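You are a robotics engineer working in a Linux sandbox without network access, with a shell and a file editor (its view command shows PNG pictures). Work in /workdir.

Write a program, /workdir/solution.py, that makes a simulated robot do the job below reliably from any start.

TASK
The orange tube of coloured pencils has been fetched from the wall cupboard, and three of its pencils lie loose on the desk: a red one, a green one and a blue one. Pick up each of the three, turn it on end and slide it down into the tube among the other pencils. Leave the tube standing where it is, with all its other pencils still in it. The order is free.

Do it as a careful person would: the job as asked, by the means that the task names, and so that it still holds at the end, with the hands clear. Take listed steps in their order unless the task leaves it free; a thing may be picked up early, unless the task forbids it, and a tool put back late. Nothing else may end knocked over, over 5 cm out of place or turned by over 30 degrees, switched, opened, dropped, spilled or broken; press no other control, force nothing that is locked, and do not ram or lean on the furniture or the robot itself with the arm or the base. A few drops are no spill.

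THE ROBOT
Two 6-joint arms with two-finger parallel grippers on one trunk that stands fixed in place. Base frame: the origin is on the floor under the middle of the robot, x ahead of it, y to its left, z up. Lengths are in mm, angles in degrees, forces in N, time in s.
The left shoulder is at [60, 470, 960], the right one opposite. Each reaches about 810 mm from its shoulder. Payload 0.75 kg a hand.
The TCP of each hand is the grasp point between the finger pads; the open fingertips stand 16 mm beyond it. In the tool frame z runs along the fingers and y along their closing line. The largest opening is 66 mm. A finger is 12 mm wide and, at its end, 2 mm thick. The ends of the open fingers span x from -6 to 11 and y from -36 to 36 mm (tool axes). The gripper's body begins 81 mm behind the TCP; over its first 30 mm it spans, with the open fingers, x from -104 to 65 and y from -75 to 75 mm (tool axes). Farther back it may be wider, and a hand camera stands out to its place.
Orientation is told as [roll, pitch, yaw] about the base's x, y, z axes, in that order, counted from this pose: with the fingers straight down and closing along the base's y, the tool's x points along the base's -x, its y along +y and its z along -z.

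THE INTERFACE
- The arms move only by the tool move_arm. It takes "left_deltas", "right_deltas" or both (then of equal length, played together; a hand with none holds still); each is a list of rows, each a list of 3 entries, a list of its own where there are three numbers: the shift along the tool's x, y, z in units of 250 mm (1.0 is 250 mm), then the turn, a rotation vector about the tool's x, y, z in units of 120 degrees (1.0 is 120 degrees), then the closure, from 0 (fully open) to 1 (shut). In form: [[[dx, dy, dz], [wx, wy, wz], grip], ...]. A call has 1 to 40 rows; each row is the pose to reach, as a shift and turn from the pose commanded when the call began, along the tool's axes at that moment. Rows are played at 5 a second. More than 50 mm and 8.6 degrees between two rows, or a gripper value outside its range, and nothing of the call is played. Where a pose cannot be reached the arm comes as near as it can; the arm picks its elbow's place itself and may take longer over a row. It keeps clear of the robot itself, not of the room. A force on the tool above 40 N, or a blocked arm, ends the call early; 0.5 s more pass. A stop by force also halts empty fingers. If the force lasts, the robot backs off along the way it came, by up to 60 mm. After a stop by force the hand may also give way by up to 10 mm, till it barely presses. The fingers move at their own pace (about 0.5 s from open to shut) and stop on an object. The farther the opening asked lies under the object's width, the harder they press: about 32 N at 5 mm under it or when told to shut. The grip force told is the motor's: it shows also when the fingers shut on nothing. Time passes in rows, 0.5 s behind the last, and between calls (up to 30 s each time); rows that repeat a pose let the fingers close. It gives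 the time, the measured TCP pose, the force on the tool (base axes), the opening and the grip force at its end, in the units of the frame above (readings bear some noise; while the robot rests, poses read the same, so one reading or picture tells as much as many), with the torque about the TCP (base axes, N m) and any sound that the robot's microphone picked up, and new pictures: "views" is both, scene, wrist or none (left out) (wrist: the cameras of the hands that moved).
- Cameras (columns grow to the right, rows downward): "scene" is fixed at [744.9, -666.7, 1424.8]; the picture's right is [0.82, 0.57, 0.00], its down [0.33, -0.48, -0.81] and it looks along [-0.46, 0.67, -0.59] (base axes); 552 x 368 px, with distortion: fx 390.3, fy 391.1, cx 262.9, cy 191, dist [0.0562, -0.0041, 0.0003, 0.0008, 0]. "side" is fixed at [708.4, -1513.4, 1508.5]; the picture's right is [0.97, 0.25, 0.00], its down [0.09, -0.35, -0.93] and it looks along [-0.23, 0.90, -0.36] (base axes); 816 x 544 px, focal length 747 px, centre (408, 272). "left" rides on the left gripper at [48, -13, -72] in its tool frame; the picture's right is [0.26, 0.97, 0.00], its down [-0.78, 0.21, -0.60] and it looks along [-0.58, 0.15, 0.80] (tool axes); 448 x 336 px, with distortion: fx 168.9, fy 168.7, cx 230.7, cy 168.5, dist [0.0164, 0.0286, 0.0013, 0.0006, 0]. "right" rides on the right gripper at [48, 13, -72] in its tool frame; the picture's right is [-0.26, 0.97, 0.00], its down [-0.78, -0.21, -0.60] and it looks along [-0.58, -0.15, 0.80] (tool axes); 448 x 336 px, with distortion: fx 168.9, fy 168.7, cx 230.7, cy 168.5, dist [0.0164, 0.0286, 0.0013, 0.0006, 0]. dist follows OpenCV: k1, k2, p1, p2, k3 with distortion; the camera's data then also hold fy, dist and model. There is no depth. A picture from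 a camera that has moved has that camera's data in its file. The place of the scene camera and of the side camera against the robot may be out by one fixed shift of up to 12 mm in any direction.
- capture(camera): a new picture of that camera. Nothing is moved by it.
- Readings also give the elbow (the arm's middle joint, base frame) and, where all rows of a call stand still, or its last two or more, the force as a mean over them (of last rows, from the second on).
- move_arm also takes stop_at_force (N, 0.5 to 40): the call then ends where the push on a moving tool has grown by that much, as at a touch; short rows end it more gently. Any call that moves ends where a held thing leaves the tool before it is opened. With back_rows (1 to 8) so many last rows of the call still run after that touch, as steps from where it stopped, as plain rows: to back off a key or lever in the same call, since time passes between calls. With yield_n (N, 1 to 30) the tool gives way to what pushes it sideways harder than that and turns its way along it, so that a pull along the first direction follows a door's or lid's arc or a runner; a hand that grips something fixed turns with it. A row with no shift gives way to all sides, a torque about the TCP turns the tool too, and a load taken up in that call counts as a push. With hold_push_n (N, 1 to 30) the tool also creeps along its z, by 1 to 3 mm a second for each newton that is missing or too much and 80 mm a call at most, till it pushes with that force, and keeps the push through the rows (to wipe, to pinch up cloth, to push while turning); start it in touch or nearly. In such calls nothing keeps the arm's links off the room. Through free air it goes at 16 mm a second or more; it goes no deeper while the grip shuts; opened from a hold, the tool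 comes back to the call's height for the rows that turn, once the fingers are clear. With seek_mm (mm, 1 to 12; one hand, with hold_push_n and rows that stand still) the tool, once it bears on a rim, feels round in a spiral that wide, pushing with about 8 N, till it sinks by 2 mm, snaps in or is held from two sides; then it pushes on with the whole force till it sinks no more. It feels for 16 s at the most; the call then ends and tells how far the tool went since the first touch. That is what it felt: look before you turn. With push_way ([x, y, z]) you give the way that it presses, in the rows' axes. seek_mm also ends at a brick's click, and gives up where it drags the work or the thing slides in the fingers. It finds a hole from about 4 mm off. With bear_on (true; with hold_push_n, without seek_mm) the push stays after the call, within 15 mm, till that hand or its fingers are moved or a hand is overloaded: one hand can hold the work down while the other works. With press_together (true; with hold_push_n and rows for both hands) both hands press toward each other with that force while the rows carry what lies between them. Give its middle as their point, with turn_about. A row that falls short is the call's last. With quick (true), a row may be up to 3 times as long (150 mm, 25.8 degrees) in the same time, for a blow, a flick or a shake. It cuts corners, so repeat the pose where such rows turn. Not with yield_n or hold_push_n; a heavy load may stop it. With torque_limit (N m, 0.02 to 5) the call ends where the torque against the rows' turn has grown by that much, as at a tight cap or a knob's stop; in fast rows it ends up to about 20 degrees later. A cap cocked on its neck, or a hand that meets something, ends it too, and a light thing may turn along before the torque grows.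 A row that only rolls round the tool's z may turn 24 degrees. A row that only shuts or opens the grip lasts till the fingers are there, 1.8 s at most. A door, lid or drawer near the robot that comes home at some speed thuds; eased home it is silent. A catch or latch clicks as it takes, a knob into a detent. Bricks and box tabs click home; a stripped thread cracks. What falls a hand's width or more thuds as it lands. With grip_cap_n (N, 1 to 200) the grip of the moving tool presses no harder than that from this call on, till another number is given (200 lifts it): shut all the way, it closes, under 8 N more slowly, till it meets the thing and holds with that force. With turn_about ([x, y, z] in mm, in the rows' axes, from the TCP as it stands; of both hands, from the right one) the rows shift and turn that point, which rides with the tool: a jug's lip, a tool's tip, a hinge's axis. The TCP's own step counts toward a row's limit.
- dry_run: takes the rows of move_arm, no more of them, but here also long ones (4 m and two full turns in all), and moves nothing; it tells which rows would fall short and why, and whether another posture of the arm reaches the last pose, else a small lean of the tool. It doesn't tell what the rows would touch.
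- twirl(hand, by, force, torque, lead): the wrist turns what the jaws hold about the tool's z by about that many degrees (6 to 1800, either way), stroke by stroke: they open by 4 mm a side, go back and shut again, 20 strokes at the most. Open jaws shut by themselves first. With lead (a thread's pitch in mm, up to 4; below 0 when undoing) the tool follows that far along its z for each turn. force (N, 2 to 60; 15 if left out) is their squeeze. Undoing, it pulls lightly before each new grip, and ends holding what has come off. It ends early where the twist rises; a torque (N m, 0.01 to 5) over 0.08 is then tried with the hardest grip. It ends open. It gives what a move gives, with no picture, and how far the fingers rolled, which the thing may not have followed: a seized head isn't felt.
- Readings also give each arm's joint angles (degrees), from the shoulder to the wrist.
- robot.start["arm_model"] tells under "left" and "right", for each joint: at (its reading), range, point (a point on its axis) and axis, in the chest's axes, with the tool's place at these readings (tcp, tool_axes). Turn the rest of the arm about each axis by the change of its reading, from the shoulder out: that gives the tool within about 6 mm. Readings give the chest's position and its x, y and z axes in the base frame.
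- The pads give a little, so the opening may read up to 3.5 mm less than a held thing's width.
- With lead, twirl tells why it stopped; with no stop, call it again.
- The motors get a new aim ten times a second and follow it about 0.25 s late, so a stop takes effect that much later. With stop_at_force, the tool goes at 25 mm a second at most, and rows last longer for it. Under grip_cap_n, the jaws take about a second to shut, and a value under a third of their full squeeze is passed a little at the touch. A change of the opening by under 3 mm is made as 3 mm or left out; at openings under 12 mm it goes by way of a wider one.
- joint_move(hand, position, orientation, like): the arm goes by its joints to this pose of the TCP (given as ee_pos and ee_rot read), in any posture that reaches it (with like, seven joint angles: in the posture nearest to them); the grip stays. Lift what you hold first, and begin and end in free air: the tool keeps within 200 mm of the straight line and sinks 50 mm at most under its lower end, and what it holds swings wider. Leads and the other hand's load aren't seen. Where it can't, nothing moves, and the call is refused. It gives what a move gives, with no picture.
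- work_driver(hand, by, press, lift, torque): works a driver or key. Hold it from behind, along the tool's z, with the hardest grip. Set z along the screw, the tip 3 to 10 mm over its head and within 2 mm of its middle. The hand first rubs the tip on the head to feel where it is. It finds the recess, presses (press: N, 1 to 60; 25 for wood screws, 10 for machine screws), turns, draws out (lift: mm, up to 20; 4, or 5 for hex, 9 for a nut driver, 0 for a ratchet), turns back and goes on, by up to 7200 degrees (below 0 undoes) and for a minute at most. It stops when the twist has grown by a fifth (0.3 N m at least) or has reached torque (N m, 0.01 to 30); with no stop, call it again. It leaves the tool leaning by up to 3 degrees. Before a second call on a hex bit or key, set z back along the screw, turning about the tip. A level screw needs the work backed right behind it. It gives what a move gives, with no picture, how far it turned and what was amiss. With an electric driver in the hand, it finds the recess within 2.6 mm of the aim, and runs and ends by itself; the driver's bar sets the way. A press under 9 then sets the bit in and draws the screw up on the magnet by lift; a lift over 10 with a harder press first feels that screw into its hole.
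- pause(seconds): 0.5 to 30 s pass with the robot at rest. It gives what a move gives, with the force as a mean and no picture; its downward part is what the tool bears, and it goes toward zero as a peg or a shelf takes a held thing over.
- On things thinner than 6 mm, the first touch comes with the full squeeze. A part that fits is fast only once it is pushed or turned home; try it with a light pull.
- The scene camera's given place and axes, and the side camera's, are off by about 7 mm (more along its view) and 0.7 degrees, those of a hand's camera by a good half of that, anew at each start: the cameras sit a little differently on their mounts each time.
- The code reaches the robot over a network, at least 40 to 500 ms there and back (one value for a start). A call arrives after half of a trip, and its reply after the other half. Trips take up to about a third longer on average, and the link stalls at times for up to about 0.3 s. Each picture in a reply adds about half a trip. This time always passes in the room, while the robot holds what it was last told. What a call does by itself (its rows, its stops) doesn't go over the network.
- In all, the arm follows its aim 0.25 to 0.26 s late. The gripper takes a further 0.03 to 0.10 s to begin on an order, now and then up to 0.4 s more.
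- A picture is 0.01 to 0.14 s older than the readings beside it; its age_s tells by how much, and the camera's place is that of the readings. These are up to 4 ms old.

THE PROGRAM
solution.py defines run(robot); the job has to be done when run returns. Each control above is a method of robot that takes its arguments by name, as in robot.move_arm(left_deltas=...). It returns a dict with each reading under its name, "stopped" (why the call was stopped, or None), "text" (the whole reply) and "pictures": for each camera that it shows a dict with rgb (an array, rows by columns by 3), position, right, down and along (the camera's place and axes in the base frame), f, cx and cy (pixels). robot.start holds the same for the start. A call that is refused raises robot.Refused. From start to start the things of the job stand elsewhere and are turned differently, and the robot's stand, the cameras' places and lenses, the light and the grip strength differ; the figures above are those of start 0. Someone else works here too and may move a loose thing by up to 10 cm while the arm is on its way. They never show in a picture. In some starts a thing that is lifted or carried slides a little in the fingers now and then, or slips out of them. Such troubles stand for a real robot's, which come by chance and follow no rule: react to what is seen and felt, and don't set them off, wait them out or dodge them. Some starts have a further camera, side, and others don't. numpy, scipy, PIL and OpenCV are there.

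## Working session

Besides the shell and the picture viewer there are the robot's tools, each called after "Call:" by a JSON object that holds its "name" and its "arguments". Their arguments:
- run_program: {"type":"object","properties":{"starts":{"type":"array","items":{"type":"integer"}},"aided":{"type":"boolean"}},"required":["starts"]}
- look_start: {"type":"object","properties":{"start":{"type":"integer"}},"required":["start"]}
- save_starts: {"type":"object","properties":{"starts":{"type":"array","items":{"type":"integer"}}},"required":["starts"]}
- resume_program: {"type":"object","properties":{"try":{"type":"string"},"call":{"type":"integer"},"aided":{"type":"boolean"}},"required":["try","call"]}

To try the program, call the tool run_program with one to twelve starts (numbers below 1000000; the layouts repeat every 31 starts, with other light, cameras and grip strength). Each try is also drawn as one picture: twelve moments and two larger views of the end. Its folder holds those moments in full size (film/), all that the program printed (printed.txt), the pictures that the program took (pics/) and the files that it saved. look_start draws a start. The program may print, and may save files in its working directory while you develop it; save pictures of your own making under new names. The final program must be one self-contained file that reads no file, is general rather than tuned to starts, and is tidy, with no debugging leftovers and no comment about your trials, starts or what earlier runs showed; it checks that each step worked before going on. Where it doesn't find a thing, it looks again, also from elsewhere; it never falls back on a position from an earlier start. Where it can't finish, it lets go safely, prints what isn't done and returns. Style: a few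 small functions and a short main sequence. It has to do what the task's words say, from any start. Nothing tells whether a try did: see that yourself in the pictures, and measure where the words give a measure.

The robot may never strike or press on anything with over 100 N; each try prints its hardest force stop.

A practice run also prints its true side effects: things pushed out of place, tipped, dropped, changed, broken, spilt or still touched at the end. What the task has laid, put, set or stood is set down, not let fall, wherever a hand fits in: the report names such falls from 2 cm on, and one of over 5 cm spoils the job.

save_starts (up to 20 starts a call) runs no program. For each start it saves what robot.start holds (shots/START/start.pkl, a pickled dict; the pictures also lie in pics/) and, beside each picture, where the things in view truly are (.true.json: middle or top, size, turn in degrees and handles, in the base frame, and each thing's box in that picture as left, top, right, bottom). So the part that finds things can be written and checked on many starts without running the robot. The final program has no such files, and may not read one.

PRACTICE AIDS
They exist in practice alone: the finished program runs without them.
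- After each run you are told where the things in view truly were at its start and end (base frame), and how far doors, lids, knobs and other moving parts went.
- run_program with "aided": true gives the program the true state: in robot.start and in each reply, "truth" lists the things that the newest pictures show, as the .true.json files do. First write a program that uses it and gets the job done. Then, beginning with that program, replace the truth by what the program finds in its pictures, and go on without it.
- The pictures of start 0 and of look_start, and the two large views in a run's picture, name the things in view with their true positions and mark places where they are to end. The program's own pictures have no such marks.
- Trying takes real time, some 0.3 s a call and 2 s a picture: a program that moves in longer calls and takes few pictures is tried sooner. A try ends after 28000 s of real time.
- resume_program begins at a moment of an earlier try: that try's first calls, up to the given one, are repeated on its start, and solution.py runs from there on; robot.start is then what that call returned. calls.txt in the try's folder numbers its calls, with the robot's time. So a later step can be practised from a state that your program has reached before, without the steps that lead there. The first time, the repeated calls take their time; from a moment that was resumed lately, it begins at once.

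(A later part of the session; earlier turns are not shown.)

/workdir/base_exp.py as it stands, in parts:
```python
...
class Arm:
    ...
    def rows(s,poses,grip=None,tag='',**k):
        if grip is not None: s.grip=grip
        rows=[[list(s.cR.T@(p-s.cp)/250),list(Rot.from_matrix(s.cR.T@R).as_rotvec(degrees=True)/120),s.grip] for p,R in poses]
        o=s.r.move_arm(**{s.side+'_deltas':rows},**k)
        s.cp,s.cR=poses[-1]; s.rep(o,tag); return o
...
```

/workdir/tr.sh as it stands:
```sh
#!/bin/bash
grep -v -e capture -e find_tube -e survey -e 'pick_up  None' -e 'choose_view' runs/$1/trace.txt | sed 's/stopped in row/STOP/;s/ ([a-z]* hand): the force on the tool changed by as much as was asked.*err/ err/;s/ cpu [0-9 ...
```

Call:
{"name": "run_program", "arguments": {"starts": [0,4,5,8,9,30], "aided": true}}

```text
start 0: the program ran to its end; ended at 335 s after 192 calls; force stops 0; side effects: none; picture: runs/013_start0/film.png
truly, at the start (base frame, mm): bright red coloured pencil middle [435.0, 215.0, 753.0], turned 90.0 degrees; pencil tube middle [532.0, -1.0, 833.0], turned 119.0 degrees; grass green coloured pencil middle [485.0, -154.0, 753.0], turned 90.0 degrees; royal blue coloured pencil middle [405.0, -285.0, 753.0], turned 90.0 degrees; mint coloured pencil middle [542.0, 5.0, 841.0], turned 29.0 degrees
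truly, at the end (base frame, mm): bright red coloured pencil middle [533.0, -6.0, 841.0], turned -60.0 degrees; pencil tube middle [532.0, -1.0, 833.0], turned 120.0 degrees; grass green coloured pencil middle [525.0, 7.0, 841.0], turned -63.0 degrees; royal blue coloured pencil middle [541.0, 8.0, 841.0], turned 71.0 degrees; lid middle [370.0, 685.0, 1161.0], turned 0.0 degrees; bear charm middle [369.0, 519.0, 1479.0], turned to -0.0 degrees (shut 0.0, open 70.0); fan rotor middle [374.0, -522.0, 838.0], turned to -0.0 degrees (shut 0.0, open 360.0); glue bottle middle [370.0, 685.0, 1108.0], turned 0.0 degrees; desk fan middle [377.0, -522.0, 809.0], turned -90.0 degrees; snack pouch middle [458.0, 687.0, 1128.0], turned 0.0 degrees; lamp head middle [710.0, 446.0, 1206.0], turned to 0.0 degrees (shut 0.0, open 60.0); lid middle [616.0, 505.0, 923.0], turned -90.0 degrees
truly, parts that move: bear charm turns from 0 (shut) to 70 (open) degrees: -0 at the start, -0 to -0 on the way, -0 at the end; lamp head turns from 0 (shut) to 60 (open) degrees: 0 at the start, 0 to 0 on the way, 0 at the end; fan rotor turns from 0 (shut) to 360 (open) degrees: -0 at the start, -0 to -0 on the way, -0 at the end; enter key slides from 0 (shut) to 3 (open) mm: -0 at the start, -0 to -0 on the way, -0 at the end; desk drawer slides from 0 (shut) to 320 (open) mm: 0 at the start, 0 to 0 on the way, 0 at the end; space key slides from 0 (shut) to 3 (open) mm: -0 at the start, -0 to -0 on the way, -0 at the end; laptop lid turns from 0 (shut) to 114 (open) degrees: 114 at the start, 114 to 114 on the way, 114 at the end; laptop power button slides from 0 (shut) to 2 (open) mm: -0 at the start, -0 to -0 on the way, -0 at the end
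not done: []

start 4: the program ran to its end; ended at 358 s after 226 calls; force stops 0; side effects: none; picture: runs/013_start4/film.png
truly, at the start (base frame, mm): bright red coloured pencil middle [435.0, 215.0, 753.0], turned 90.0 degrees; pencil tube middle [359.0, 208.0, 833.0], turned 172.0 degrees; grass green coloured pencil middle [485.0, -154.0, 753.0], turned 90.0 degrees; royal blue coloured pencil middle [405.0, -285.0, 753.0], turned 90.0 degrees; teal coloured pencil middle [340.0, 199.0, 840.0], turned -155.0 degrees; dark purple coloured pencil middle [352.0, 188.0, 840.0], turned -110.0 degrees; lilac coloured pencil middle [350.0, 201.0, 841.0], turned -143.0 degrees; light pink coloured pencil middle [360.0, 187.0, 839.0], turned -87.0 degrees; peach coloured pencil middle [357.0, 196.0, 840.0], turned -98.0 degrees; lemon yellow coloured pencil middle [339.0, 215.0, 839.0], turned 160.0 degrees; dark brown coloured pencil middle [368.0, 189.0, 841.0], turned -65.0 degrees; navy blue coloured pencil middle [347.0, 210.0, 839.0], turned 172.0 degrees; ochre coloured pencil middle [366.0, 199.0, 841.0], turned -53.0 degrees; bright orange coloured pencil middle [343.0, 222.0, 840.0], turned 138.0 degrees; dark green coloured pencil middle [352.0, 217.0, 840.0], turned 127.0 degrees; black coloured pencil middle [375.0, 194.0, 840.0], turned -42.0 degrees
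truly, at the end (base frame, mm): bright red coloured pencil middle [353.0, 211.0, 841.0], turned -66.0 degrees; pencil tube middle [359.0, 208.0, 833.0], turned 172.0 degrees; grass green coloured pencil middle [371.0, 212.0, 841.0], turned -138.0 degrees; royal blue coloured pencil middle [362.0, 198.0, 841.0], turned -94.0 degrees; teal coloured pencil middle [340.0, 198.0, 840.0], turned -154.0 degrees; dark purple coloured pencil middle [352.0, 188.0, 840.0], turned -109.0 degrees; lilac coloured pencil middle [350.0, 201.0, 841.0], turned -143.0 degrees; light pink coloured pencil middle [361.0, 187.0, 839.0], turned -87.0 degrees; peach coloured pencil middle [356.0, 195.0, 840.0], turned -97.0 degrees; lemon yellow coloured pencil middle [339.0, 214.0, 839.0], turned 161.0 degrees; navy blue coloured pencil middle [346.0, 208.0, 839.0], turned 173.0 degrees; dark brown coloured pencil middle [370.0, 189.0, 841.0], turned -81.0 degrees; ochre coloured pencil middle [369.0, 196.0, 841.0], turned -35.0 degrees; bright orange coloured pencil middle [344.0, 222.0, 840.0], turned 138.0 degrees; dark green coloured pencil middle [353.0, 219.0, 840.0], turned 127.0 degrees; sky blue coloured pencil middle [374.0, 224.0, 841.0], turned 48.0 degrees
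truly, parts that move: enter key slides from 0 (shut) to 3 (open) mm: -0 at the start, -0 to -0 on the way, -0 at the end; desk drawer slides from 0 (shut) to 320 (open) mm: 0 at the start, 0 to 0 on the way, 0 at the end; fan rotor turns from 0 (shut) to 360 (open) degrees: -0 at the start, -0 to -0 on the way, -0 at the end; lamp head turns from 0 (shut) to 60 (open) degrees: 0 at the start, 0 to 0 on the way, 0 at the end; bear charm turns from 0 (shut) to 70 (open) degrees: -0 at the start, -0 to -0 on the way, -0 at the end; space key slides from 0 (shut) to 3 (open) mm: -0 at the start, -0 to -0 on the way, -0 at the end; left mouse button slides from 0 (shut) to 1 (open) mm: -0 at the start, -0 to -0 on the way, -0 at the end; laptop lid turns from 0 (shut) to 114 (open) degrees: 114 at the start, 114 to 114 on the way, 114 at the end
the left arm was stopped on its way
the left arm was stopped on its way
the right arm was stopped on its way
not done: []

start 5: the program ran to its end; ended at 480 s after 230 calls; force stops 0; side effects: none; picture: runs/013_start5/film.png
truly, at the start (base frame, mm): bright red coloured pencil middle [435.0, 265.0, 753.0], turned 90.0 degrees; pencil tube middle [505.0, 119.0, 833.0], turned -58.0 degrees; grass green coloured pencil middle [485.0, -104.0, 753.0], turned 90.0 degrees; royal blue coloured pencil middle [405.0, -235.0, 753.0], turned 90.0 degrees; sky blue coloured pencil middle [484.0, 119.0, 841.0], turned 179.0 degrees; lime green coloured pencil middle [485.0, 111.0, 840.0], turned -159.0 degrees; beige coloured pencil middle [490.0, 104.0, 841.0], turned -136.0 degrees; mint coloured pencil middle [495.0, 113.0, 841.0], turned -147.0 degrees; grey coloured pencil middle [497.0, 139.0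, 841.0], turned 111.0 degrees; magenta coloured pencil middle [499.0, 129.0, 840.0], turned 123.0 degrees; dark green coloured pencil middle [502.0, 107.0, 840.0], turned -102.0 degrees; bright orange coloured pencil middle [504.0, 98.0, 840.0], turned -91.0 degrees; ochre coloured pencil middle [508.0, 130.0, 841.0], turned 78.0 degrees; lemon yellow coloured pencil middle [513.0, 99.0, 839.0], turned -69.0 degrees; lilac coloured pencil middle [517.0, 116.0, 841.0], turned -12.0 degrees; peach coloured pencil middle [515.0, 125.0, 840.0], turned 33.0 degrees
truly, at the end (base frame, mm): bright red coloured pencil middle [504.0, 125.0, 841.0], turned -97.0 degrees; pencil tube middle [505.0, 119.0, 833.0], turned -58.0 degrees; grass green coloured pencil middle [518.0, 114.0, 841.0], turned -61.0 degrees; royal blue coloured pencil middle [417.0, -103.0, 753.0], turned -88.0 degrees; fan rotor middle [374.0, -472.0, 838.0], turned to -0.0 degrees (shut 0.0, open 360.0); desk fan middle [377.0, -472.0, 809.0], turned -90.0 degrees; grey coloured pencil middle [497.0, 139.0, 841.0], turned 111.0 degrees; sky blue coloured pencil middle [484.0, 119.0, 841.0], turned 179.0 degrees; light brown coloured pencil middle [493.0, 121.0, 839.0], turned 168.0 degrees; lime green coloured pencil middle [485.0, 111.0, 840.0], turned -159.0 degrees; mint coloured pencil middle [495.0, 113.0, 841.0], turned -147.0 degrees; beige coloured pencil middle [490.0, 104.0, 841.0], turned -136.0 degrees; lilac coloured pencil middle [508.0, 117.0, 841.0], turned -12.0 degrees; peach coloured pencil middle [515.0, 125.0, 840.0], turned 33.0 degrees; dark green coloured pencil middle [503.0, 107.0, 840.0], turned -102.0 degrees; bright orange coloured pencil middle [505.0, 98.0, 840.0],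 turned -91.0 degrees
truly, parts that move: fan rotor turns from 0 (shut) to 360 (open) degrees: -0 at the start, -0 to -0 on the way, -0 at the end; left mouse button slides from 0 (shut) to 1 (open) mm: -0 at the start, -0 to -0 on the way, -0 at the end
the tube is not under the hand
the blue pencil does not go in
the blue pencil does not go in
no clear way for the left arm
not done: ['blue']

start 8: the program ran to its end; ended at 322 s after 219 calls; force stops 0; side effects: none; picture: runs/013_start8/film.png
truly, at the start (base frame, mm): bright red coloured pencil middle [435.0, 215.0, 753.0], turned 90.0 degrees; pencil tube middle [514.0, 223.0, 833.0], turned -66.0 degrees; grass green coloured pencil middle [485.0, -154.0, 753.0], turned 90.0 degrees; royal blue coloured pencil middle [405.0, -285.0, 753.0], turned 90.0 degrees; beige coloured pencil middle [497.0, 211.0, 841.0], turned -144.0 degrees; lime green coloured pencil middle [493.0, 218.0, 840.0], turned -167.0 degrees; sky blue coloured pencil middle [493.0, 226.0, 841.0], turned 171.0 degrees; mint coloured pencil middle [503.0, 218.0, 841.0], turned -155.0 degrees; bright orange coloured pencil middle [511.0, 202.0, 840.0], turned -99.0 degrees; dark green coloured pencil middle [510.0, 212.0, 840.0], turned -110.0 degrees; light brown coloured pencil middle [503.0, 227.0, 839.0], turned 160.0 degrees; white coloured pencil middle [502.0, 240.0, 840.0], turned 126.0 degrees; lemon yellow coloured pencil middle [519.0, 202.0, 839.0], turned -77.0 degrees; magenta coloured pencil middle [509.0, 234.0, 840.0], turned 115.0 degrees; navy blue coloured pencil middle [519.0, 212.0, 839.0], turned -65.0 degrees; grey coloured pencil middle [509.0, 244.0, 841.0], turned 103.0 degrees
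truly, at the end (base frame, mm): bright red coloured pencil middle [511.0, 216.0, 841.0], turned -64.0 degrees; pencil tube middle [514.0, 223.0, 833.0], turned -66.0 degrees; grass green coloured pencil middle [519.0, 225.0, 841.0], turned -64.0 degrees; royal blue coloured pencil middle [509.0, 224.0, 841.0], turned 88.0 degrees; grey coloured pencil middle [509.0, 244.0, 841.0], turned 103.0 degrees; ochre coloured pencil middle [518.0, 234.0, 841.0], turned 69.0 degrees; magenta coloured pencil middle [509.0, 234.0, 840.0], turned 115.0 degrees; dark brown coloured pencil middle [525.0, 241.0, 841.0], turned 58.0 degrees; white coloured pencil middle [502.0, 240.0, 840.0], turned 126.0 degrees; sky blue coloured pencil middle [493.0, 227.0, 841.0], turned 177.0 degrees; mint coloured pencil middle [503.0, 218.0, 841.0], turned -155.0 degrees; beige coloured pencil middle [497.0, 211.0, 841.0], turned -144.0 degrees; lilac coloured pencil middle [525.0, 219.0, 841.0], turned -21.0 degrees; black coloured pencil middle [517.0, 244.0, 840.0], turned 81.0 degrees; light brown coloured pencil middle [501.0, 228.0, 839.0], turned 154.0 degrees; dark red coloured pencil middle [496.0, 234.0, 839.0], turned 147.0 degrees
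truly, parts that move: fan rotor turns from 0 (shut) to 360 (open) degrees: -0 at the start, -0 to -0 on the way, -0 at the end; laptop lid turns from 0 (shut) to 114 (open) degrees: 114 at the start, 114 to 114 on the way, 114 at the end; lamp head turns from 0 (shut) to 60 (open) degrees: 0 at the start, 0 to 0 on the way, 0 at the end; left mouse button slides from 0 (shut) to 1 (open) mm: -0 at the start, -0 to -0 on the way, -0 at the end; phone stand plate turns from 0 (shut) to 50 (open) degrees: -0 at the start, -0 to -0 on the way, -0 at the end; laptop power button slides from 0 (shut) to 2 (open) mm: -0 at the start, -0 to -0 on the way, -0 at the end; fan button slides from 0 (shut) to 2 (open) mm: -0 at the start, -0 to -0 on the way, -0 at the end
the tube is not where it was
the left arm was stopped on its way
not done: []

start 9: the program ran to its end; ended at 352 s after 189 calls; force stops 0; side effects: none; picture: runs/013_start9/film.png
truly, at the start (base frame, mm): bright red coloured pencil middle [435.0, 215.0, 753.0], turned 90.0 degrees; pencil tube middle [519.0, -9.0, 833.0], turned 153.0 degrees; grass green coloured pencil middle [485.0, -154.0, 753.0], turned 90.0 degrees; royal blue coloured pencil middle [405.0, -285.0, 753.0], turned 90.0 degrees; beige coloured pencil middle [525.0, 11.0, 841.0], turned 75.0 degrees; peach coloured pencil middle [514.0, -20.0, 840.0], turned -116.0 degrees; magenta coloured pencil middle [530.0, -14.0, 840.0], turned -26.0 degrees; fan rotor middle [374.0, -522.0, 838.0], turned to -0.0 degrees (shut 0.0, open 360.0)
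truly, at the end (base frame, mm): bright red coloured pencil middle [521.0, 1.0, 841.0], turned -87.0 degrees; pencil tube middle [519.0, -9.0, 833.0], turned 153.0 degrees; grass green coloured pencil middle [506.0, -5.0, 841.0], turned 69.0 degrees; royal blue coloured pencil middle [529.0, -21.0, 841.0], turned 71.0 degrees; lid middle [370.0, 685.0, 1161.0], turned 0.0 degrees; glue bottle middle [370.0, 685.0, 1108.0], turned 0.0 degrees; fan rotor middle [374.0, -522.0, 838.0], turned to -0.0 degrees (shut 0.0, open 360.0); snack pouch middle [458.0, 687.0, 1128.0], turned 0.0 degrees; desk fan middle [377.0, -522.0, 809.0], turned -90.0 degrees; lamp head middle [710.0, 446.0, 1206.0], turned to 0.0 degrees (shut 0.0, open 60.0); lid middle [616.0, 505.0, 923.0], turned -90.0 degrees
truly, parts that move: fan rotor turns from 0 (shut) to 360 (open) degrees: -0 at the start, -0 to -0 on the way, -0 at the end; lamp head turns from 0 (shut) to 60 (open) degrees: 0 at the start, 0 to 0 on the way, 0 at the end; enter key slides from 0 (shut) to 3 (open) mm: -0 at the start, -0 to -0 on the way, -0 at the end; desk drawer slides from 0 (shut) to 320 (open) mm: 0 at the start, 0 to 0 on the way, 0 at the end; space key slides from 0 (shut) to 3 (open) mm: -0 at the start, -0 to -0 on the way, -0 at the end; laptop lid turns from 0 (shut) to 114 (open) degrees: 114 at the start, 114 to 114 on the way, 114 at the end; left mouse button slides from 0 (shut) to 1 (open) mm: -0 at the start, -0 to -0 on the way, -0 at the end; phone stand plate turns from 0 (shut) to 50 (open) degrees: -0 at the start, -0 to -0 on the way, -0 at the end
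not done: []

start 30: the program ran to its end; ended at 350 s after 200 calls; force stops 0; side effects: none; picture: runs/013_start30/film.png
truly, at the start (base frame, mm): bright red coloured pencil middle [435.0, 265.0, 753.0], turned 90.0 degrees; pencil tube middle [498.0, 255.0, 833.0], turned 139.0 degrees; grass green coloured pencil middle [485.0, -104.0, 753.0], turned 90.0 degrees; royal blue coloured pencil middle [405.0, -235.0, 753.0], turned 90.0 degrees; lilac coloured pencil middle [486.0, 254.0, 841.0], turned -176.0 degrees; light brown coloured pencil middle [510.0, 256.0, 839.0], turned 4.0 degrees; beige coloured pencil middle [508.0, 273.0, 841.0], turned 61.0 degrees
truly, at the end (base frame, mm): bright red coloured pencil middle [492.0, 258.0, 841.0], turned -34.0 degrees; pencil tube middle [498.0, 255.0, 833.0], turned 139.0 degrees; grass green coloured pencil middle [506.0, 252.0, 841.0], turned -90.0 degrees; royal blue coloured pencil middle [498.0, 247.0, 841.0], turned -81.0 degrees; fan rotor middle [374.0, -472.0, 838.0], turned to -0.0 degrees (shut 0.0, open 360.0); desk fan middle [377.0, -472.0, 809.0], turned -90.0 degrees; bear charm middle [369.0, 569.0, 1479.0], turned to -0.0 degrees (shut 0.0, open 70.0); lid middle [370.0, 735.0, 1161.0], turned 0.0 degrees; glue bottle middle [370.0, 735.0, 1108.0], turned 0.0 degrees
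truly, parts that move: bear charm turns from 0 (shut) to 70 (open) degrees: -0 at the start, -0 to -0 on the way, -0 at the end; fan rotor turns from 0 (shut) to 360 (open) degrees: -0 at the start, -0 to -0 on the way, -0 at the end; enter key slides from 0 (shut) to 3 (open) mm: -0 at the start, -0 to -0 on the way, -0 at the end; lamp head turns from 0 (shut) to 60 (open) degrees: 0 at the start, 0 to 0 on the way, 0 at the end; desk drawer slides from 0 (shut) to 320 (open) mm: 0 at the start, 0 to 0 on the way, 0 at the end; space key slides from 0 (shut) to 3 (open) mm: -0 at the start, -0 to -0 on the way, -0 at the end; laptop lid turns from 0 (shut) to 114 (open) degrees: 114 at the start, 114 to 114 on the way, 114 at the end; left mouse button slides from 0 (shut) to 1 (open) mm: -0 at the start, -0 to -0 on the way, -0 at the end
the red pencil is not seen over the tube
not done: []
```

```bash
cd /workdir; cat > dev/t_lag.py <<'E'
"""lag history of every ease_down"""
import sys,re,glob
for f in sorted(glob.glob(f'/workdir/runs/{sys.argv[1]}*/trace.txt')):
    print(f.split('/')[-2]); last={}; cur=None
    for l in open(f):
        m=re.match(r'(\d+) t \S+ ([lr]) (\d+) rows.* w (\S+) .*err \[\s*(\S+)\s+(\S+)\s+(\S+?)\s*\]',l)
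        if m and 2<float(m[4])<10:
            last=(m[1],float(m[7]))
            if cur is not None:
                if int(m[3])<=4: cur.append(f'{float(m[7])-base:.0f}')
                else: print('  ',*cur,'BACK'); cur=None
        if re.match(r'\s+line_up\s+\d',l): base=last[1]; cur=[f'#{last[0]} base {base:.0f}:']
        if cur is not None and 'measure_held' in l: cur.append('|')
        if cur is not None and ' insert ' in l: print('  ',*cur,l.split()[1]); cur=None
E
python dev/t_lag.py 013; for s in 4 8; do ./tr.sh 013_start$s 220 | grep -B1 -m6 -E 'rows.*(left the|REACH)|STOP.*left the|REACH|SETBACK the (left|right)' | grep -v '^--'; done
```

```text
013_start0
   #21 base 6: -0 0 0 1 0 | 0 0 -1 0 0 -1 -1 -1 None
   #71 base -16: 7 12 BACK
   #83 base -8: 6 BACK
   #94 base 7: 1 2 2 1 2 | 1 1 0 0 -0 0 0 1 2 None
   #164 base 9: 1 1 1 1 1 | 0 -1 1 1 1 1 1 -3 None
013_start30
   #42 base 7: 1 -0 0 0 | 1 0 0 -0 0 -0 -0 1 -0 None
   #110 base 8: -1 -0 -1 -1 -1 | -1 -2 -1 -1 -2 -2 -2 None
   #173 base 8: 0 0 0 0 | 1 0 2 1 1 1 1 1 None
013_start4
   #53 base 2: 0 2 3 3 3 | 3 3 3 3 4 4 4 4 4 None
   #123 base 7: 0 1 1 1 2 | 1 2 2 1 2 2 2 2 None
   #203 base 9: -0 -0 -0 0 -0 | -0 -0 -0 0 0 -0 -0 -0 None
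013_start5
   #30 base 6: 0 0 -0 -0 | -1 0 -0 -1 1 0 -1 -0 None
   #93 base 1: 2 5 BACK
   #103 base 6: -1 -1 -0 1 1 | 0 0 1 1 1 0 0 1 None
   #147 base -24: 8 14 BACK
   #161 base -26: 5 8 13 BACK
   #172 base -25: 6 8 11 BACK
   #189 base -24: 6 9 BACK
   #199 base -26: 4 7 10 BACK
   #210 base -24: 5 9 BACK
013_start8
   #54 base 5: -0 -1 0 0 | 0 -0 0 -0 -0 -0 -1 -0 None
   #117 base 7: 1 0 1 1 | -0 -1 0 0 1 1 1 1 None
   #196 base 8: 0 0 -0 -0 -0 | -1 -0 -0 -0 1 0 0 -1 None
013_start9
   #21 base 7: 0 0 1 -0 0 | 0 0 0 -0 -1 -2 -2 -3 None
   #67 base 8: 1 2 2 2 | -0 1 1 0 1 1 -0 -2 -3 None
   #135 base 10: -2 -1 -0 0 | 6 12 BACK
   #152 base -7: 5 BACK
   #161 base 10: 0 -0 0 0 0 | 0 0 -0 -1 -0 -0 -2 -5 None
13 t 17.0 l 2 [433.2,299.1,767.3] [-0.1,-38.2,-91.2] F [-4.4,0.3,0.0] w 6.3 err [0.1 0.4 0.1] 0.3deg q [ -7 45 102 -59 46 131]
14 t 19.2 l 7 [428.4,300.0,884.1] [-2.2,-37.9,-90.0] F [0.5,1.7,-0.5] w 0.0 STOP 5 (left hand): the held thing left the tool; the commanded pose is now the err [ -6.1 -0.4 -78.9] 1.7deg q [ -7 28 100 -46 58 111]
 pick_up SETBACK the left arm was stopped on its way
29 t 39.2 l 2 [433.2,311.5,767.5] [-0.8,-37.9,-90.4] F [3.2,-0.8,-0.2] w 6.3 err [-0.4 1. 0.1] 0.6deg q [ -5 45 102 -57 47 131]
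30 t 41.3 l 7 [429.5,312.6,884.6] [-3.0,-37.4,-89.3] F [1.0,0.8,0.1] w 0.0 STOP 5 (left hand): the held thing left the tool; the commanded pose is now the err [ -4.7 2.1 -78.4] 2.5deg q [ -5 28 100 -45 60 111]
 pick_up SETBACK the left arm was stopped on its way
159 t 247.8 r 2 [481.0,-211.3,766.5] [0.9,0.5,88.5] F [0.8,1.6,1.3] w 6.3 err [ 0.2 -0.3 0. ] 0.0deg q [ 32 55 70 0 57 -57]
160 t 250.2 r 7 [482.1,-211.0,910.7] [1.5,1.1,88.5] F [0.5,0.9,1.1] w 0.0 STOP 6 (right hand): the held thing left the tool; the commanded pose is now the err [ -1.7 -1.9 -54.8] 1.9deg q [ 32 43 60 0 78 -57]
 pick_up SETBACK the right arm was stopped on its way
172 t 256.0 l 2 [399.1,41.9,765.8] [-0.1,-20.0,-92.6] F [0.0,-1.1,0.0] w 6.2 err [-0.4 0. 0. ] 0.1deg q [-46 56 70 -22 42 61]
173 t 258.1 l 7 [394.8,44.2,886.1] [-1.2,-18.7,-92.2] F [2.8,-2.4,0.6] w 0.0 STOP 5 (left hand): the held thing left the tool; the commanded pose is now the err [ -2.7 6.1 -78.7] 1.7deg q [-47 45 65 -17 59 53]
 pick_up SETBACK the left arm was stopped on its way
```

```bash
cd /workdir && cat > seg.sh <<'E'
#!/bin/bash
# seg.sh RUN from to [width]
./tr.sh $1 400 | awk -v a=$2 -v b=$3 '$2=="t"{n=$1} n>=a&&n<=b' | grep -v ' w 66.0 .*q' | sed 's/\.0,/,/g;s/\.0\]/]/g;s/measure_held//' | cut -c1-${4:-170}
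E
chmod +x seg.sh; ./seg.sh 013_start5 136 160; echo; ./seg.sh 013_start9 130 156
```

```text
137 t 267.5 r 5 [405.7,-167,780.1] [0.3,0,-91.3] F [2.3,1.9,5.6] w 32.6 err [4.2 0.2 5.2] 0.7deg q [ 41 47 81 0 51 133]
138 t 270.0 r 14 8 [405.6,-166.5,766.1] [0.4,0,-91.4] F [6,5.5,3] w 31.9 STOP 8 err [ 4.1 0.7 31.2] 0.8deg q [ 41 49 82 0 49 133]
139 t 271.5 r 2 [405.8,-166.3,766.2] [0.5,0.1,-91.4] F [-5.1,-3,0.9] w 6.2 err [0.2 0.2 0.1] 0.1deg q [ 41 49 82 0 49 133]
140 t 273.7 r 7 [404.4,-167,950.7] [-0.9,-1.2,-91.4] F [1.9,1.3,-7.7] w 5.5 err [ -0.4 -1. -14.8] 1.5deg q [ 41 34 68 0 79 133]
 pick_up G(4.9 right blue pt=False lean=0 t2) 
141 t 277.8 r 16 [506.2,104.6,1162] [56.3,89.4,-57.3] F [-13.1,-14.6,2.4] w 5.5 err [-2.7 -2.1 1. ] 0.7deg q [47 51 38 84 20 96]
142 t 280.4 r 8 [510.2,95.8,1096.6] [-4.3,88.3,-118.3] F [11.6,15.2,-2.7] w 5.5 err [ 1.3 4.1 -19.4] 1.7deg q [ 46 51 49 111 21 67]
143 t 283.2 l 9 [446.2,204,1026.9] [-59,4.8,40.8] F [2.8,1.1,6.3] w 65.8 err [ 0.3 -1. 7.6] 1.0deg q [-25 8 109 -73 24 -9]
145 t 289.1 l 22 [508.3,225.8,1017.9] [70.1,3.4,175.3] F [-18.8,0.7,-0.8] w 65.8 err [-0.4 -0.2 -0. ] 0.2deg q [ -7 38 75 -73 79 -156]
  blue ([22.4 -6.8 27.3] [-0.03 -0.048 0.998]) [3,3.9] TRUE [522,107,1036] 176 [505,119] 0
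 find_gap [-6. -6. 0.] 
147 t 293.8 r 16 [488.6,105.1,1097.3] [-8.5,84.9,-122.6] F [13.8,19,-5.1] w 5.5 err [ 2.8 4.2 -24.5] 1.8deg q [ 49 48 51 102 18 76]
149 t 299.8 l 23 [448.7,203.6,1012.5] [-57.6,6,41.4] F [14.5,-5.5,-0.5] w 65.8 err [ 2.8 -1.4 -6.8] 1.1deg q [-25 10 109 -74 24 -9]
  blue ([-6.9 -6.1 34.3] [ 0.01 -0.003 1. ]) [3.8,3] TRUE [498,114,1035] 180 [505,119] 0
 line_up 1064.695831935319 
151 t 301.8 r 2 [488.3,103.9,1098.7] [-8.3,85.5,-122.5] F [11,15.3,-1.9] w 5.5 err [ 2.5 3. -16.3] 1.2deg q [ 49 48 51 105 18 73]
152 t 303.1 r 2 [488.2,103.2,1097.2] [-7.6,85.9,-121.9] F [9,11.7,-2.2] w 5.5 err [ 2.4 2.3 -10.9] 0.9deg q [ 49 48 52 109 18 70]
153 t 307.0 r 15 [488.4,103.1,1107.4] [-7.2,85.8,-121.5] F [10.7,12.6,-0.8] w 5.5 err [ 2.6 2.2 -14.4] 1.0deg q [ 48 48 51 103 18 76]
155 t 312.9 l 22 [507.4,227.3,1017.4] [69.9,3.6,175.5] F [-18.4,3,-1.9] w 65.8 err [-1.3 1.3 -0.5] 0.4deg q [ -7 37 76 -73 79 -155]
  blue ([-6.7 -5.5 44.7] [-0.008 -0.022 1. ]) [3,3.9] TRUE [498,113,1043] 179 [505,119] 0
 find_gap [6. 9. 0.] 
157 t 317.4 r 15 [501.3,125.2,1083.5] [-5.5,83.4,-119.2] F [16.2,17.8,-8.3] w 5.5 err [ 1.4 6. -26. ] 2.0deg q [49 55 40 86 17 93]
159 t 323.6 l 24 [443.8,205.4,1018.5] [-58.2,6,41.5] F [-11.7,7.6,-1.9] w 65.8 err [-2.1 0.4 -0.8] 0.7deg q [-25 8 110 -74 24 -9]
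  blue ([ 3.6 10.7 16.7] [0.011 0.022 1. ]) [3.9,3] TRUE [510,132,1019] 178 [505,119] 0

130 t 238.6 r 8 [503.3,0.6,1126.3] [132.5,89.1,24.4] F [1.6,4.1,6.1] w 6.2 err [-2.1 -0.3 10.3] 0.9deg q [ 36 37 68 111 39 63]
131 t 241.3 l 9 [455.7,121.7,1025] [-58.8,4.7,32.8] F [1.8,-0.3,4.3] w 65.8 err [-0.4 -1.4 5.7] 1.0deg q [-33 18 96 -68 25 -15]
133 t 247.2 l 22 [504.6,136.3,1017.7] [70,3.5,175.5] F [-16.7,5.7,-0.6] w 65.8 err [ 0.6 0.6 -0.2] 0.3deg q [ -18 40 71 -76 70 -160]
  green ([-3.9 6.9 62. ] [0.029 0.002 1. ]) [3,3.4] TRUE [517,-3,1067] 179 [519,-9] 0
 find_gap [9. 6. 0.] 
135 t 250.8 r 10 [512.1,-0.4,1096.1] [120.7,87.6,12.6] F [2.3,3.1,5.9] w 6.2 err [-1.9 -0.1 10.1] 0.8deg q [ 36 40 69 116 41 55]
137 t 256.6 l 22 [458.8,121.6,1010.9] [-57.5,6.3,33.9] F [8.2,-5.1,-2.3] w 65.8 err [ 2.7 -1.5 -8.4] 1.4deg q [-33 20 96 -68 25 -16]
  green ([ 9.7 3.6 28.8] [-0.002 0.016 1. ]) [3.3,3.1] TRUE [528,-4,1037] 180 [519,-9] 0
 line_up 1064.2883633948088 
139 t 258.5 r 2 [513.1,-0.8,1087.3] [119.1,87.7,10.9] F [0.7,1,5.5] w 6.2 err [-0.9 -0.5 8.5] 0.7deg q [ 36 41 70 117 42 54]
140 t 259.8 r 2 [512.8,-0.7,1080.7] [121.2,87.6,13.1] F [1.1,3.1,6.3] w 6.2 err [-1.2 -0.4 9.1] 0.8deg q [ 36 41 71 119 42 52]
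141 t 261.1 r 2 [513,-0.5,1074.2] [120.5,87.7,12.4] F [1.7,3,6] w 6.2 err [-1. -0.2 9.8] 0.7deg q [ 36 42 71 119 43 51]
142 t 262.3 r 2 [513.1,-0.8,1067.5] [122.3,87.7,14.2] F [1.2,1.5,6.1] w 6.2 err [-0.9 -0.5 10.3] 0.7deg q [ 36 43 72 120 43 50]
144 t 268.2 l 22 [503.1,136.9,1017.1] [69.7,3.6,175.5] F [-17.2,4.7,-0.7] w 65.8 err [-0.9 1.2 -0.8] 0.6deg q [ -18 40 71 -75 70 -160]
  green ([11.1 3.4 4.4] [0.003 0.016 1. ]) [3.2,3.3] TRUE [530,-4,1011] 180 [519,-9] 0
146 t 269.9 r 1 [512.5,-1.5,1067.2] [130.5,87.1,22.5] F [2.9,4.3,8.8] w 6.2 err [-1.5 -1.2 16. ] 1.4deg q [ 35 43 72 121 44 49]
147 t 270.9 r 1 [513.3,-1.5,1067.1] [137.7,86.6,29.5] F [3.2,3,10.5] w 6.2 err [-0.7 -1.2 21.8] 2.0deg q [ 35 43 72 122 45 48]
148 t 275.6 r 19 [512.7,-1.6,1092.1] [118,87.9,9.9] F [5.5,4,6.3] w 6.2 err [-1.3 -1.3 6.1] 0.5deg q [ 35 40 70 116 42 55]
150 t 281.4 l 22 [459.8,121.3,1007.2] [-57.1,5.9,33.6] F [15.5,-8.7,-1.3] w 65.8 err [ 3.7 -1.8 -12.1] 1.4deg q [-33 20 96 -68 25 -15]
  green ([ 9.5 2.6 24.5] [0.003 0.015 1. ]) [3.4,3.2] TRUE [528,-6,1033] 179 [519,-9] 0
 find_gap [-9. -7.5 0. ] 
152 t 285.9 r 15 [496.3,-10.7,1086] [116.1,88.5,8.1] F [12.1,10.4,1.2] w 6.2 err [ 1.3 2. -7.3] 0.9deg q [ 36 37 76 119 43 52]
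154 t 291.8 l 22 [502.4,134.3,1017.4] [69.7,3.8,175.3] F [-16.3,4.2,0.8] w 65.8 err [-1.6 -1.4 -0.5] 0.7deg q [ -18 40 71 -75 70 -160]
  green ([-8.1 -5.4 21.9] [0.01 0.023 1. ]) [3.2,3.3] TRUE [511,-15,1028] 179 [519,-9] 0
 line_up 1062.2482585784883 
156 t 293.7 r 2 [495.3,-12.3,1084.1] [123,88,14.8] F [8.3,6.8,1.3] w 6.2 err [ 0.3 0.4 -1.9] 0.5deg q [ 36 37 77 121 43 50]
```

```bash
cd /workdir && ls && cat mk.sh && wc -l dev/*.py && cat dev/a_geom.py dev/c_arm.py
```

```text
__pycache__
base_exp.py
dev
dev_bak1
fk.sh
lay.py
lib.py
mh.sh
mk.sh
mont.py
pic.py
pics
runs
seg.sh
shots
solution.py
start0
summ.py
t1.py
t2.py
t3.py
tr.sh
v
#!/bin/bash
# mk.sh [truth|log|final]
cd /workdir/dev; f="a_geom.py b_see.py c_arm.py d_plan.py e_steps.py"
case $1 in truth) f="$f shim_truth.py shim_log.py";; log) f="$f shim_log.py";; esac
cat $f > ../solution.py; python -m py_compile ../solution.py; wc -l ../solution.py
   83 dev/a_geom.py
  256 dev/b_see.py
  130 dev/c_arm.py
  162 dev/d_plan.py
   16 dev/data.py
  184 dev/e_steps.py
   56 dev/fake.py
   10 dev/load.py
   62 dev/shim_log.py
   13 dev/shim_truth.py
    2 dev/sub.py
   12 dev/t_cover.py
   16 dev/t_gap.py
   26 dev/t_held.py
   14 dev/t_lag.py
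   15 dev/t_map.py
   18 dev/t_map2.py
   14 dev/t_prof.py
   13 dev/t_reach.py
   38 dev/t_see.py
   13 dev/t_tops.py
   22 dev/t_tube.py
 1175 total
"""Slides the red, green and blue pencils from the desk into the orange tube.

One hand takes a pencil by its blunt end and turns it upright over the tube, point down, so that
it parts the other pencils; the camera of the other hand watches from two sides and guides it in.
Lengths are in mm, angles in degrees, poses are 4 x 4 matrices in the base frame.
"""
from collections import namedtuple

import cv2
import numpy as np
from numpy.linalg import inv, norm
from scipy import ndimage
from scipy.spatial.distance import cdist
from scipy.spatial.transform import Rotation

DESK = 750.0                                # height of the desk top
LYING = DESK + 3.5                          # height of a lying pencil's axis
RIM, TUBE_RADIUS = DESK + 166.0, 29.0
LENGTH, CONE = 175.0, 21.0                  # a pencil and its sharpened part
AREA = (230.0, 700.0), (-560.0, 560.0)      # the part of the room that is searched, x and y
STAND_FRONT, STAND_TOP = 195.0, 850.0       # the robot's own stand
COLOURS = "red", "green", "blue"
TOO_RISKY = 8.0
rng = np.random.default_rng(0)

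Grasp = namedtuple("Grasp", "cost arm colour by_point lean tries")


class Room:
    """What has been seen of the desk."""
    tube = None     # x and y of the tube
    pencils = {}    # the pose of each lying pencil by colour, x toward its point
    inserted = ()   # the colours that are in the tube
    bare = clear = None     # see map_desk


class Setback(Exception):
    """A step did not work; the job goes on from a fresh look at the desk."""


# ---------------------------------------------------------------- geometry

def shift(x, y, z):
    way = np.stack(np.broadcast_arrays(x, y, z), -1)
    pose = np.tile(np.eye(4), way.shape[:-1] + (1, 1))
    pose[..., :3, 3] = way
    return pose


def turn(axis, degrees):
    i, j = {"x": (1, 2), "y": (2, 0), "z": (0, 1)}[axis]
    angle = np.radians(degrees)
    pose = np.tile(np.eye(4), np.shape(angle) + (1, 1))
    pose[..., i, i] = pose[..., j, j] = np.cos(angle)
    pose[..., j, i], pose[..., i, j] = np.sin(angle), -np.sin(angle)
    return pose


def pointing(x, y, z, heading, pitch=0.0):
    """A frame whose z points down at pitch 0, and level along the heading at pitch 90."""
    return shift(x, y, z) @ turn("z", heading) @ turn("x", 180) @ turn("y", pitch)


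def place(poses, points):
    return np.asarray(points) @ poses[..., :3, :3].swapaxes(-1, -2) + poses[..., None, :3, 3]


def combinations(*choices):
    return [values.ravel() for values in np.meshgrid(*choices, indexing="ij")]


def unit(vector):
    return vector / norm(vector)


def angle(y, x):
    return np.degrees(np.arctan2(y, x))


def rotation_vector(poses):
    return Rotation.from_matrix(poses[..., :3, :3]).as_rotvec(degrees=True)


# ---------------------------------------------------------------- arms

UPPER_ARM, FOREARM, HAND = 305.85, 300.0, 199.7
JOINT_LOW = np.array([-165, -85, 28, -165, 20, -168])   # short of the stops and singular poses
JOINT_HIGH = np.array([165, 75, 160, 165, 118, 168])
HAND_BALLS = np.array(                                  # x, y, z and radius in the tool frame
    [(2, y, 4, 10) for y in (-22, 22)] + [(-6, y, -40, 22) for y in (-32, 32)]
    + [(x, y, -88, 13) for x in (-30, 16) for y in (-65, -22, 22, 65)]
    + [(-60, 0, -108, 26), (-105, 0, -108, 26), (48, 0, -81, 24), (0, 0, -135, 36),
       (0, 0, -200, 42)], float)
PINCH = shift(0, 0, -12)                                # the TCP, seen from a held pencil's axis
BRISK, SLOW = 30.0, 6.0                                 # mm a row; after slow rows the lag is steady


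class Arm:
    def __init__(self, robot, side):
        self.robot, self.side = robot, side
        self.sign = 1 if side == "left" else -1
        self.shoulder = np.add(robot.start["chest position"], [60, 470 * self.sign, 0])
        self.reading = robot.start
        self.aim = self.pose()              # the pose last commanded
        self.closure = 0.0
        self.grasp = None
        self.other = None

    def pose(self):
        roll, pitch, yaw = self.reading[self.side + "_ee_rot"]
        return (shift(*self.reading[self.side + "_ee_pos"])
                @ turn("z", yaw) @ turn("y", pitch) @ turn("x", roll) @ turn("y", 180))

    def holds_pencil(self):
        return self.closure == 1 and 2.5 < self.reading[self.side + "_width"] < 10

    def links(self, joints):
        """The poses of the forearm, at the elbow, and of the tool."""
        q = np.moveaxis(joints, -1, 0)
        elbow = (shift(*self.shoulder) @ turn("z", q[0]) @ turn("y", q[1])
                 @ shift(0, 0, UPPER_ARM) @ turn("y", q[2]))
        return elbow, (elbow @ shift(0, 0, FOREARM) @ turn("z", q[3]) @ turn("y", q[4])
                       @ turn("z", q[5]) @ shift(0, 0, HAND))

    def joints(self, poses):
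        """The joint angles for tool poses, with the elbow up."""
        x, y, z = np.moveaxis(place(poses, [[0, 0, -HAND]])[..., 0, :] - self.shoulder, -1, 0)
        cos = (x * x + y * y + z * z - UPPER_ARM ** 2 - FOREARM ** 2) / (2 * UPPER_ARM * FOREARM)
        sin = np.sqrt(np.maximum(1 - cos * cos, 0))
        heading, bend = angle(y, x), angle(sin, cos)
        lean = angle(np.hypot(x, y), z) - angle(FOREARM * sin, UPPER_ARM + FOREARM * cos)
        m = turn("y", -lean - bend) @ turn("z", -heading) @ poses
        return np.stack([heading, lean, bend, angle(m[..., 1, 2], m[..., 0, 2]),
                         angle(np.hypot(m[..., 0, 2], m[..., 1, 2]), m[..., 2, 2]),
                         angle(m[..., 2, 1], -m[..., 2, 0])], -1)

    def balls(self, joints):
        """Middles and radii of balls that cover the forearm, the hand and a pencil in it."""
        elbow, tool = self.links(joints)
        parts = [(elbow, np.array([(0, 0, z, 40) for z in (0, 80, 160, 230)])), (tool, HAND_BALLS)]
        if self.grasp:
            pencil = tool @ inv(hold(self.grasp.by_point, self.grasp.lean))
            parts.append((pencil, np.array([(x, 0, 0, 12) for x in (-80, -40, 0, 40, 80)])))
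        return (np.concatenate([place(pose, b[:, :3]) for pose, b in parts], -2),
                np.concatenate([b[:, 3] for _, b in parts]))

    def play(self, poses, **guard):
        """Moves through the poses; tells whether the tool got to the last."""
        for first in range(0, len(poses), 40):
            part = np.array(poses[first:first + 40])
            rows = [[(step[:3, 3] / 250).tolist(), (rotation_vector(step) / 120).tolist(),
                     self.closure] for step in inv(self.aim) @ part]
            reply = self.robot.move_arm(**{self.side + "_deltas": rows}, **guard)
            self.reading = self.other.reading = reply
            if reply["stopped"]:            # a stop halts both arms where they are
                self.other.aim = self.other.pose()
            lag = inv(part[-1]) @ self.pose()
            if (reply["stopped"] or "out of reach" in reply["text"]
                    or norm(lag[:3, 3]) > 45 or norm(rotation_vector(lag)) > 8):
                self.aim = self.pose()
                return False
            self.aim = part[-1]
        return True

    def move(self, poses):
        if not self.play(poses):
            raise Setback(f"the {self.side} arm was stopped on its way")

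    def line(self, *corners, step=BRISK):
        """Poses along straight lines from the commanded pose through the corners."""
        poses = [self.aim]
        for corner in corners:
            start = poses[-1]
            way, twist = (inv(start) @ corner)[:3, 3], rotation_vector(inv(start) @ corner)
            count = int(max(norm(way) / step, norm(twist) / 7)) + 1
            share = np.arange(1, count + 1)[:, None] / count
            steps = shift(*(share * way).T)
            steps[:, :3, :3] = Rotation.from_rotvec(share * twist, degrees=True).as_matrix()
            poses.extend(start @ steps)
        return poses[1:]

    def slide(self, *corners, step=BRISK):
        self.move(self.line(*corners, step=step))

    def aim_for(self, pose):
        """The command that brings the tool to the pose, if it goes on trailing as it does."""
        return pose @ inv(self.pose()) @ self.aim

    def ease_down(self, height, step):
        """Goes on down to a height in short steps; gives False as soon as the tool falls behind,
        which tells a light resistance better than the force reading does."""
        lag = self.pose()[2, 3] - self.aim[2, 3]
        for pose in self.line(shift(0, 0, height - self.pose()[2, 3]) @ self.aim, step=step):
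            self.slide(pose, step=SLOW)
            if self.pose()[2, 3] - self.aim[2, 3] > lag + 7:
                return False
        return True

    def rise(self):
        """Goes straight up till the hand and what it holds are higher than the tube."""
        middles, radii = self.balls(self.joints(self.aim))
        missing = RIM + 40 - (middles[:, 2] - radii).min()
        if missing > 20:
            self.play(self.line(shift(0, 0, missing) @ self.aim))

    def open_to(self, width):
        self.closure = 1 - width / 66
        self.play([self.aim] * 2)

    def look(self):
        return Picture(self.robot, self.side)
```

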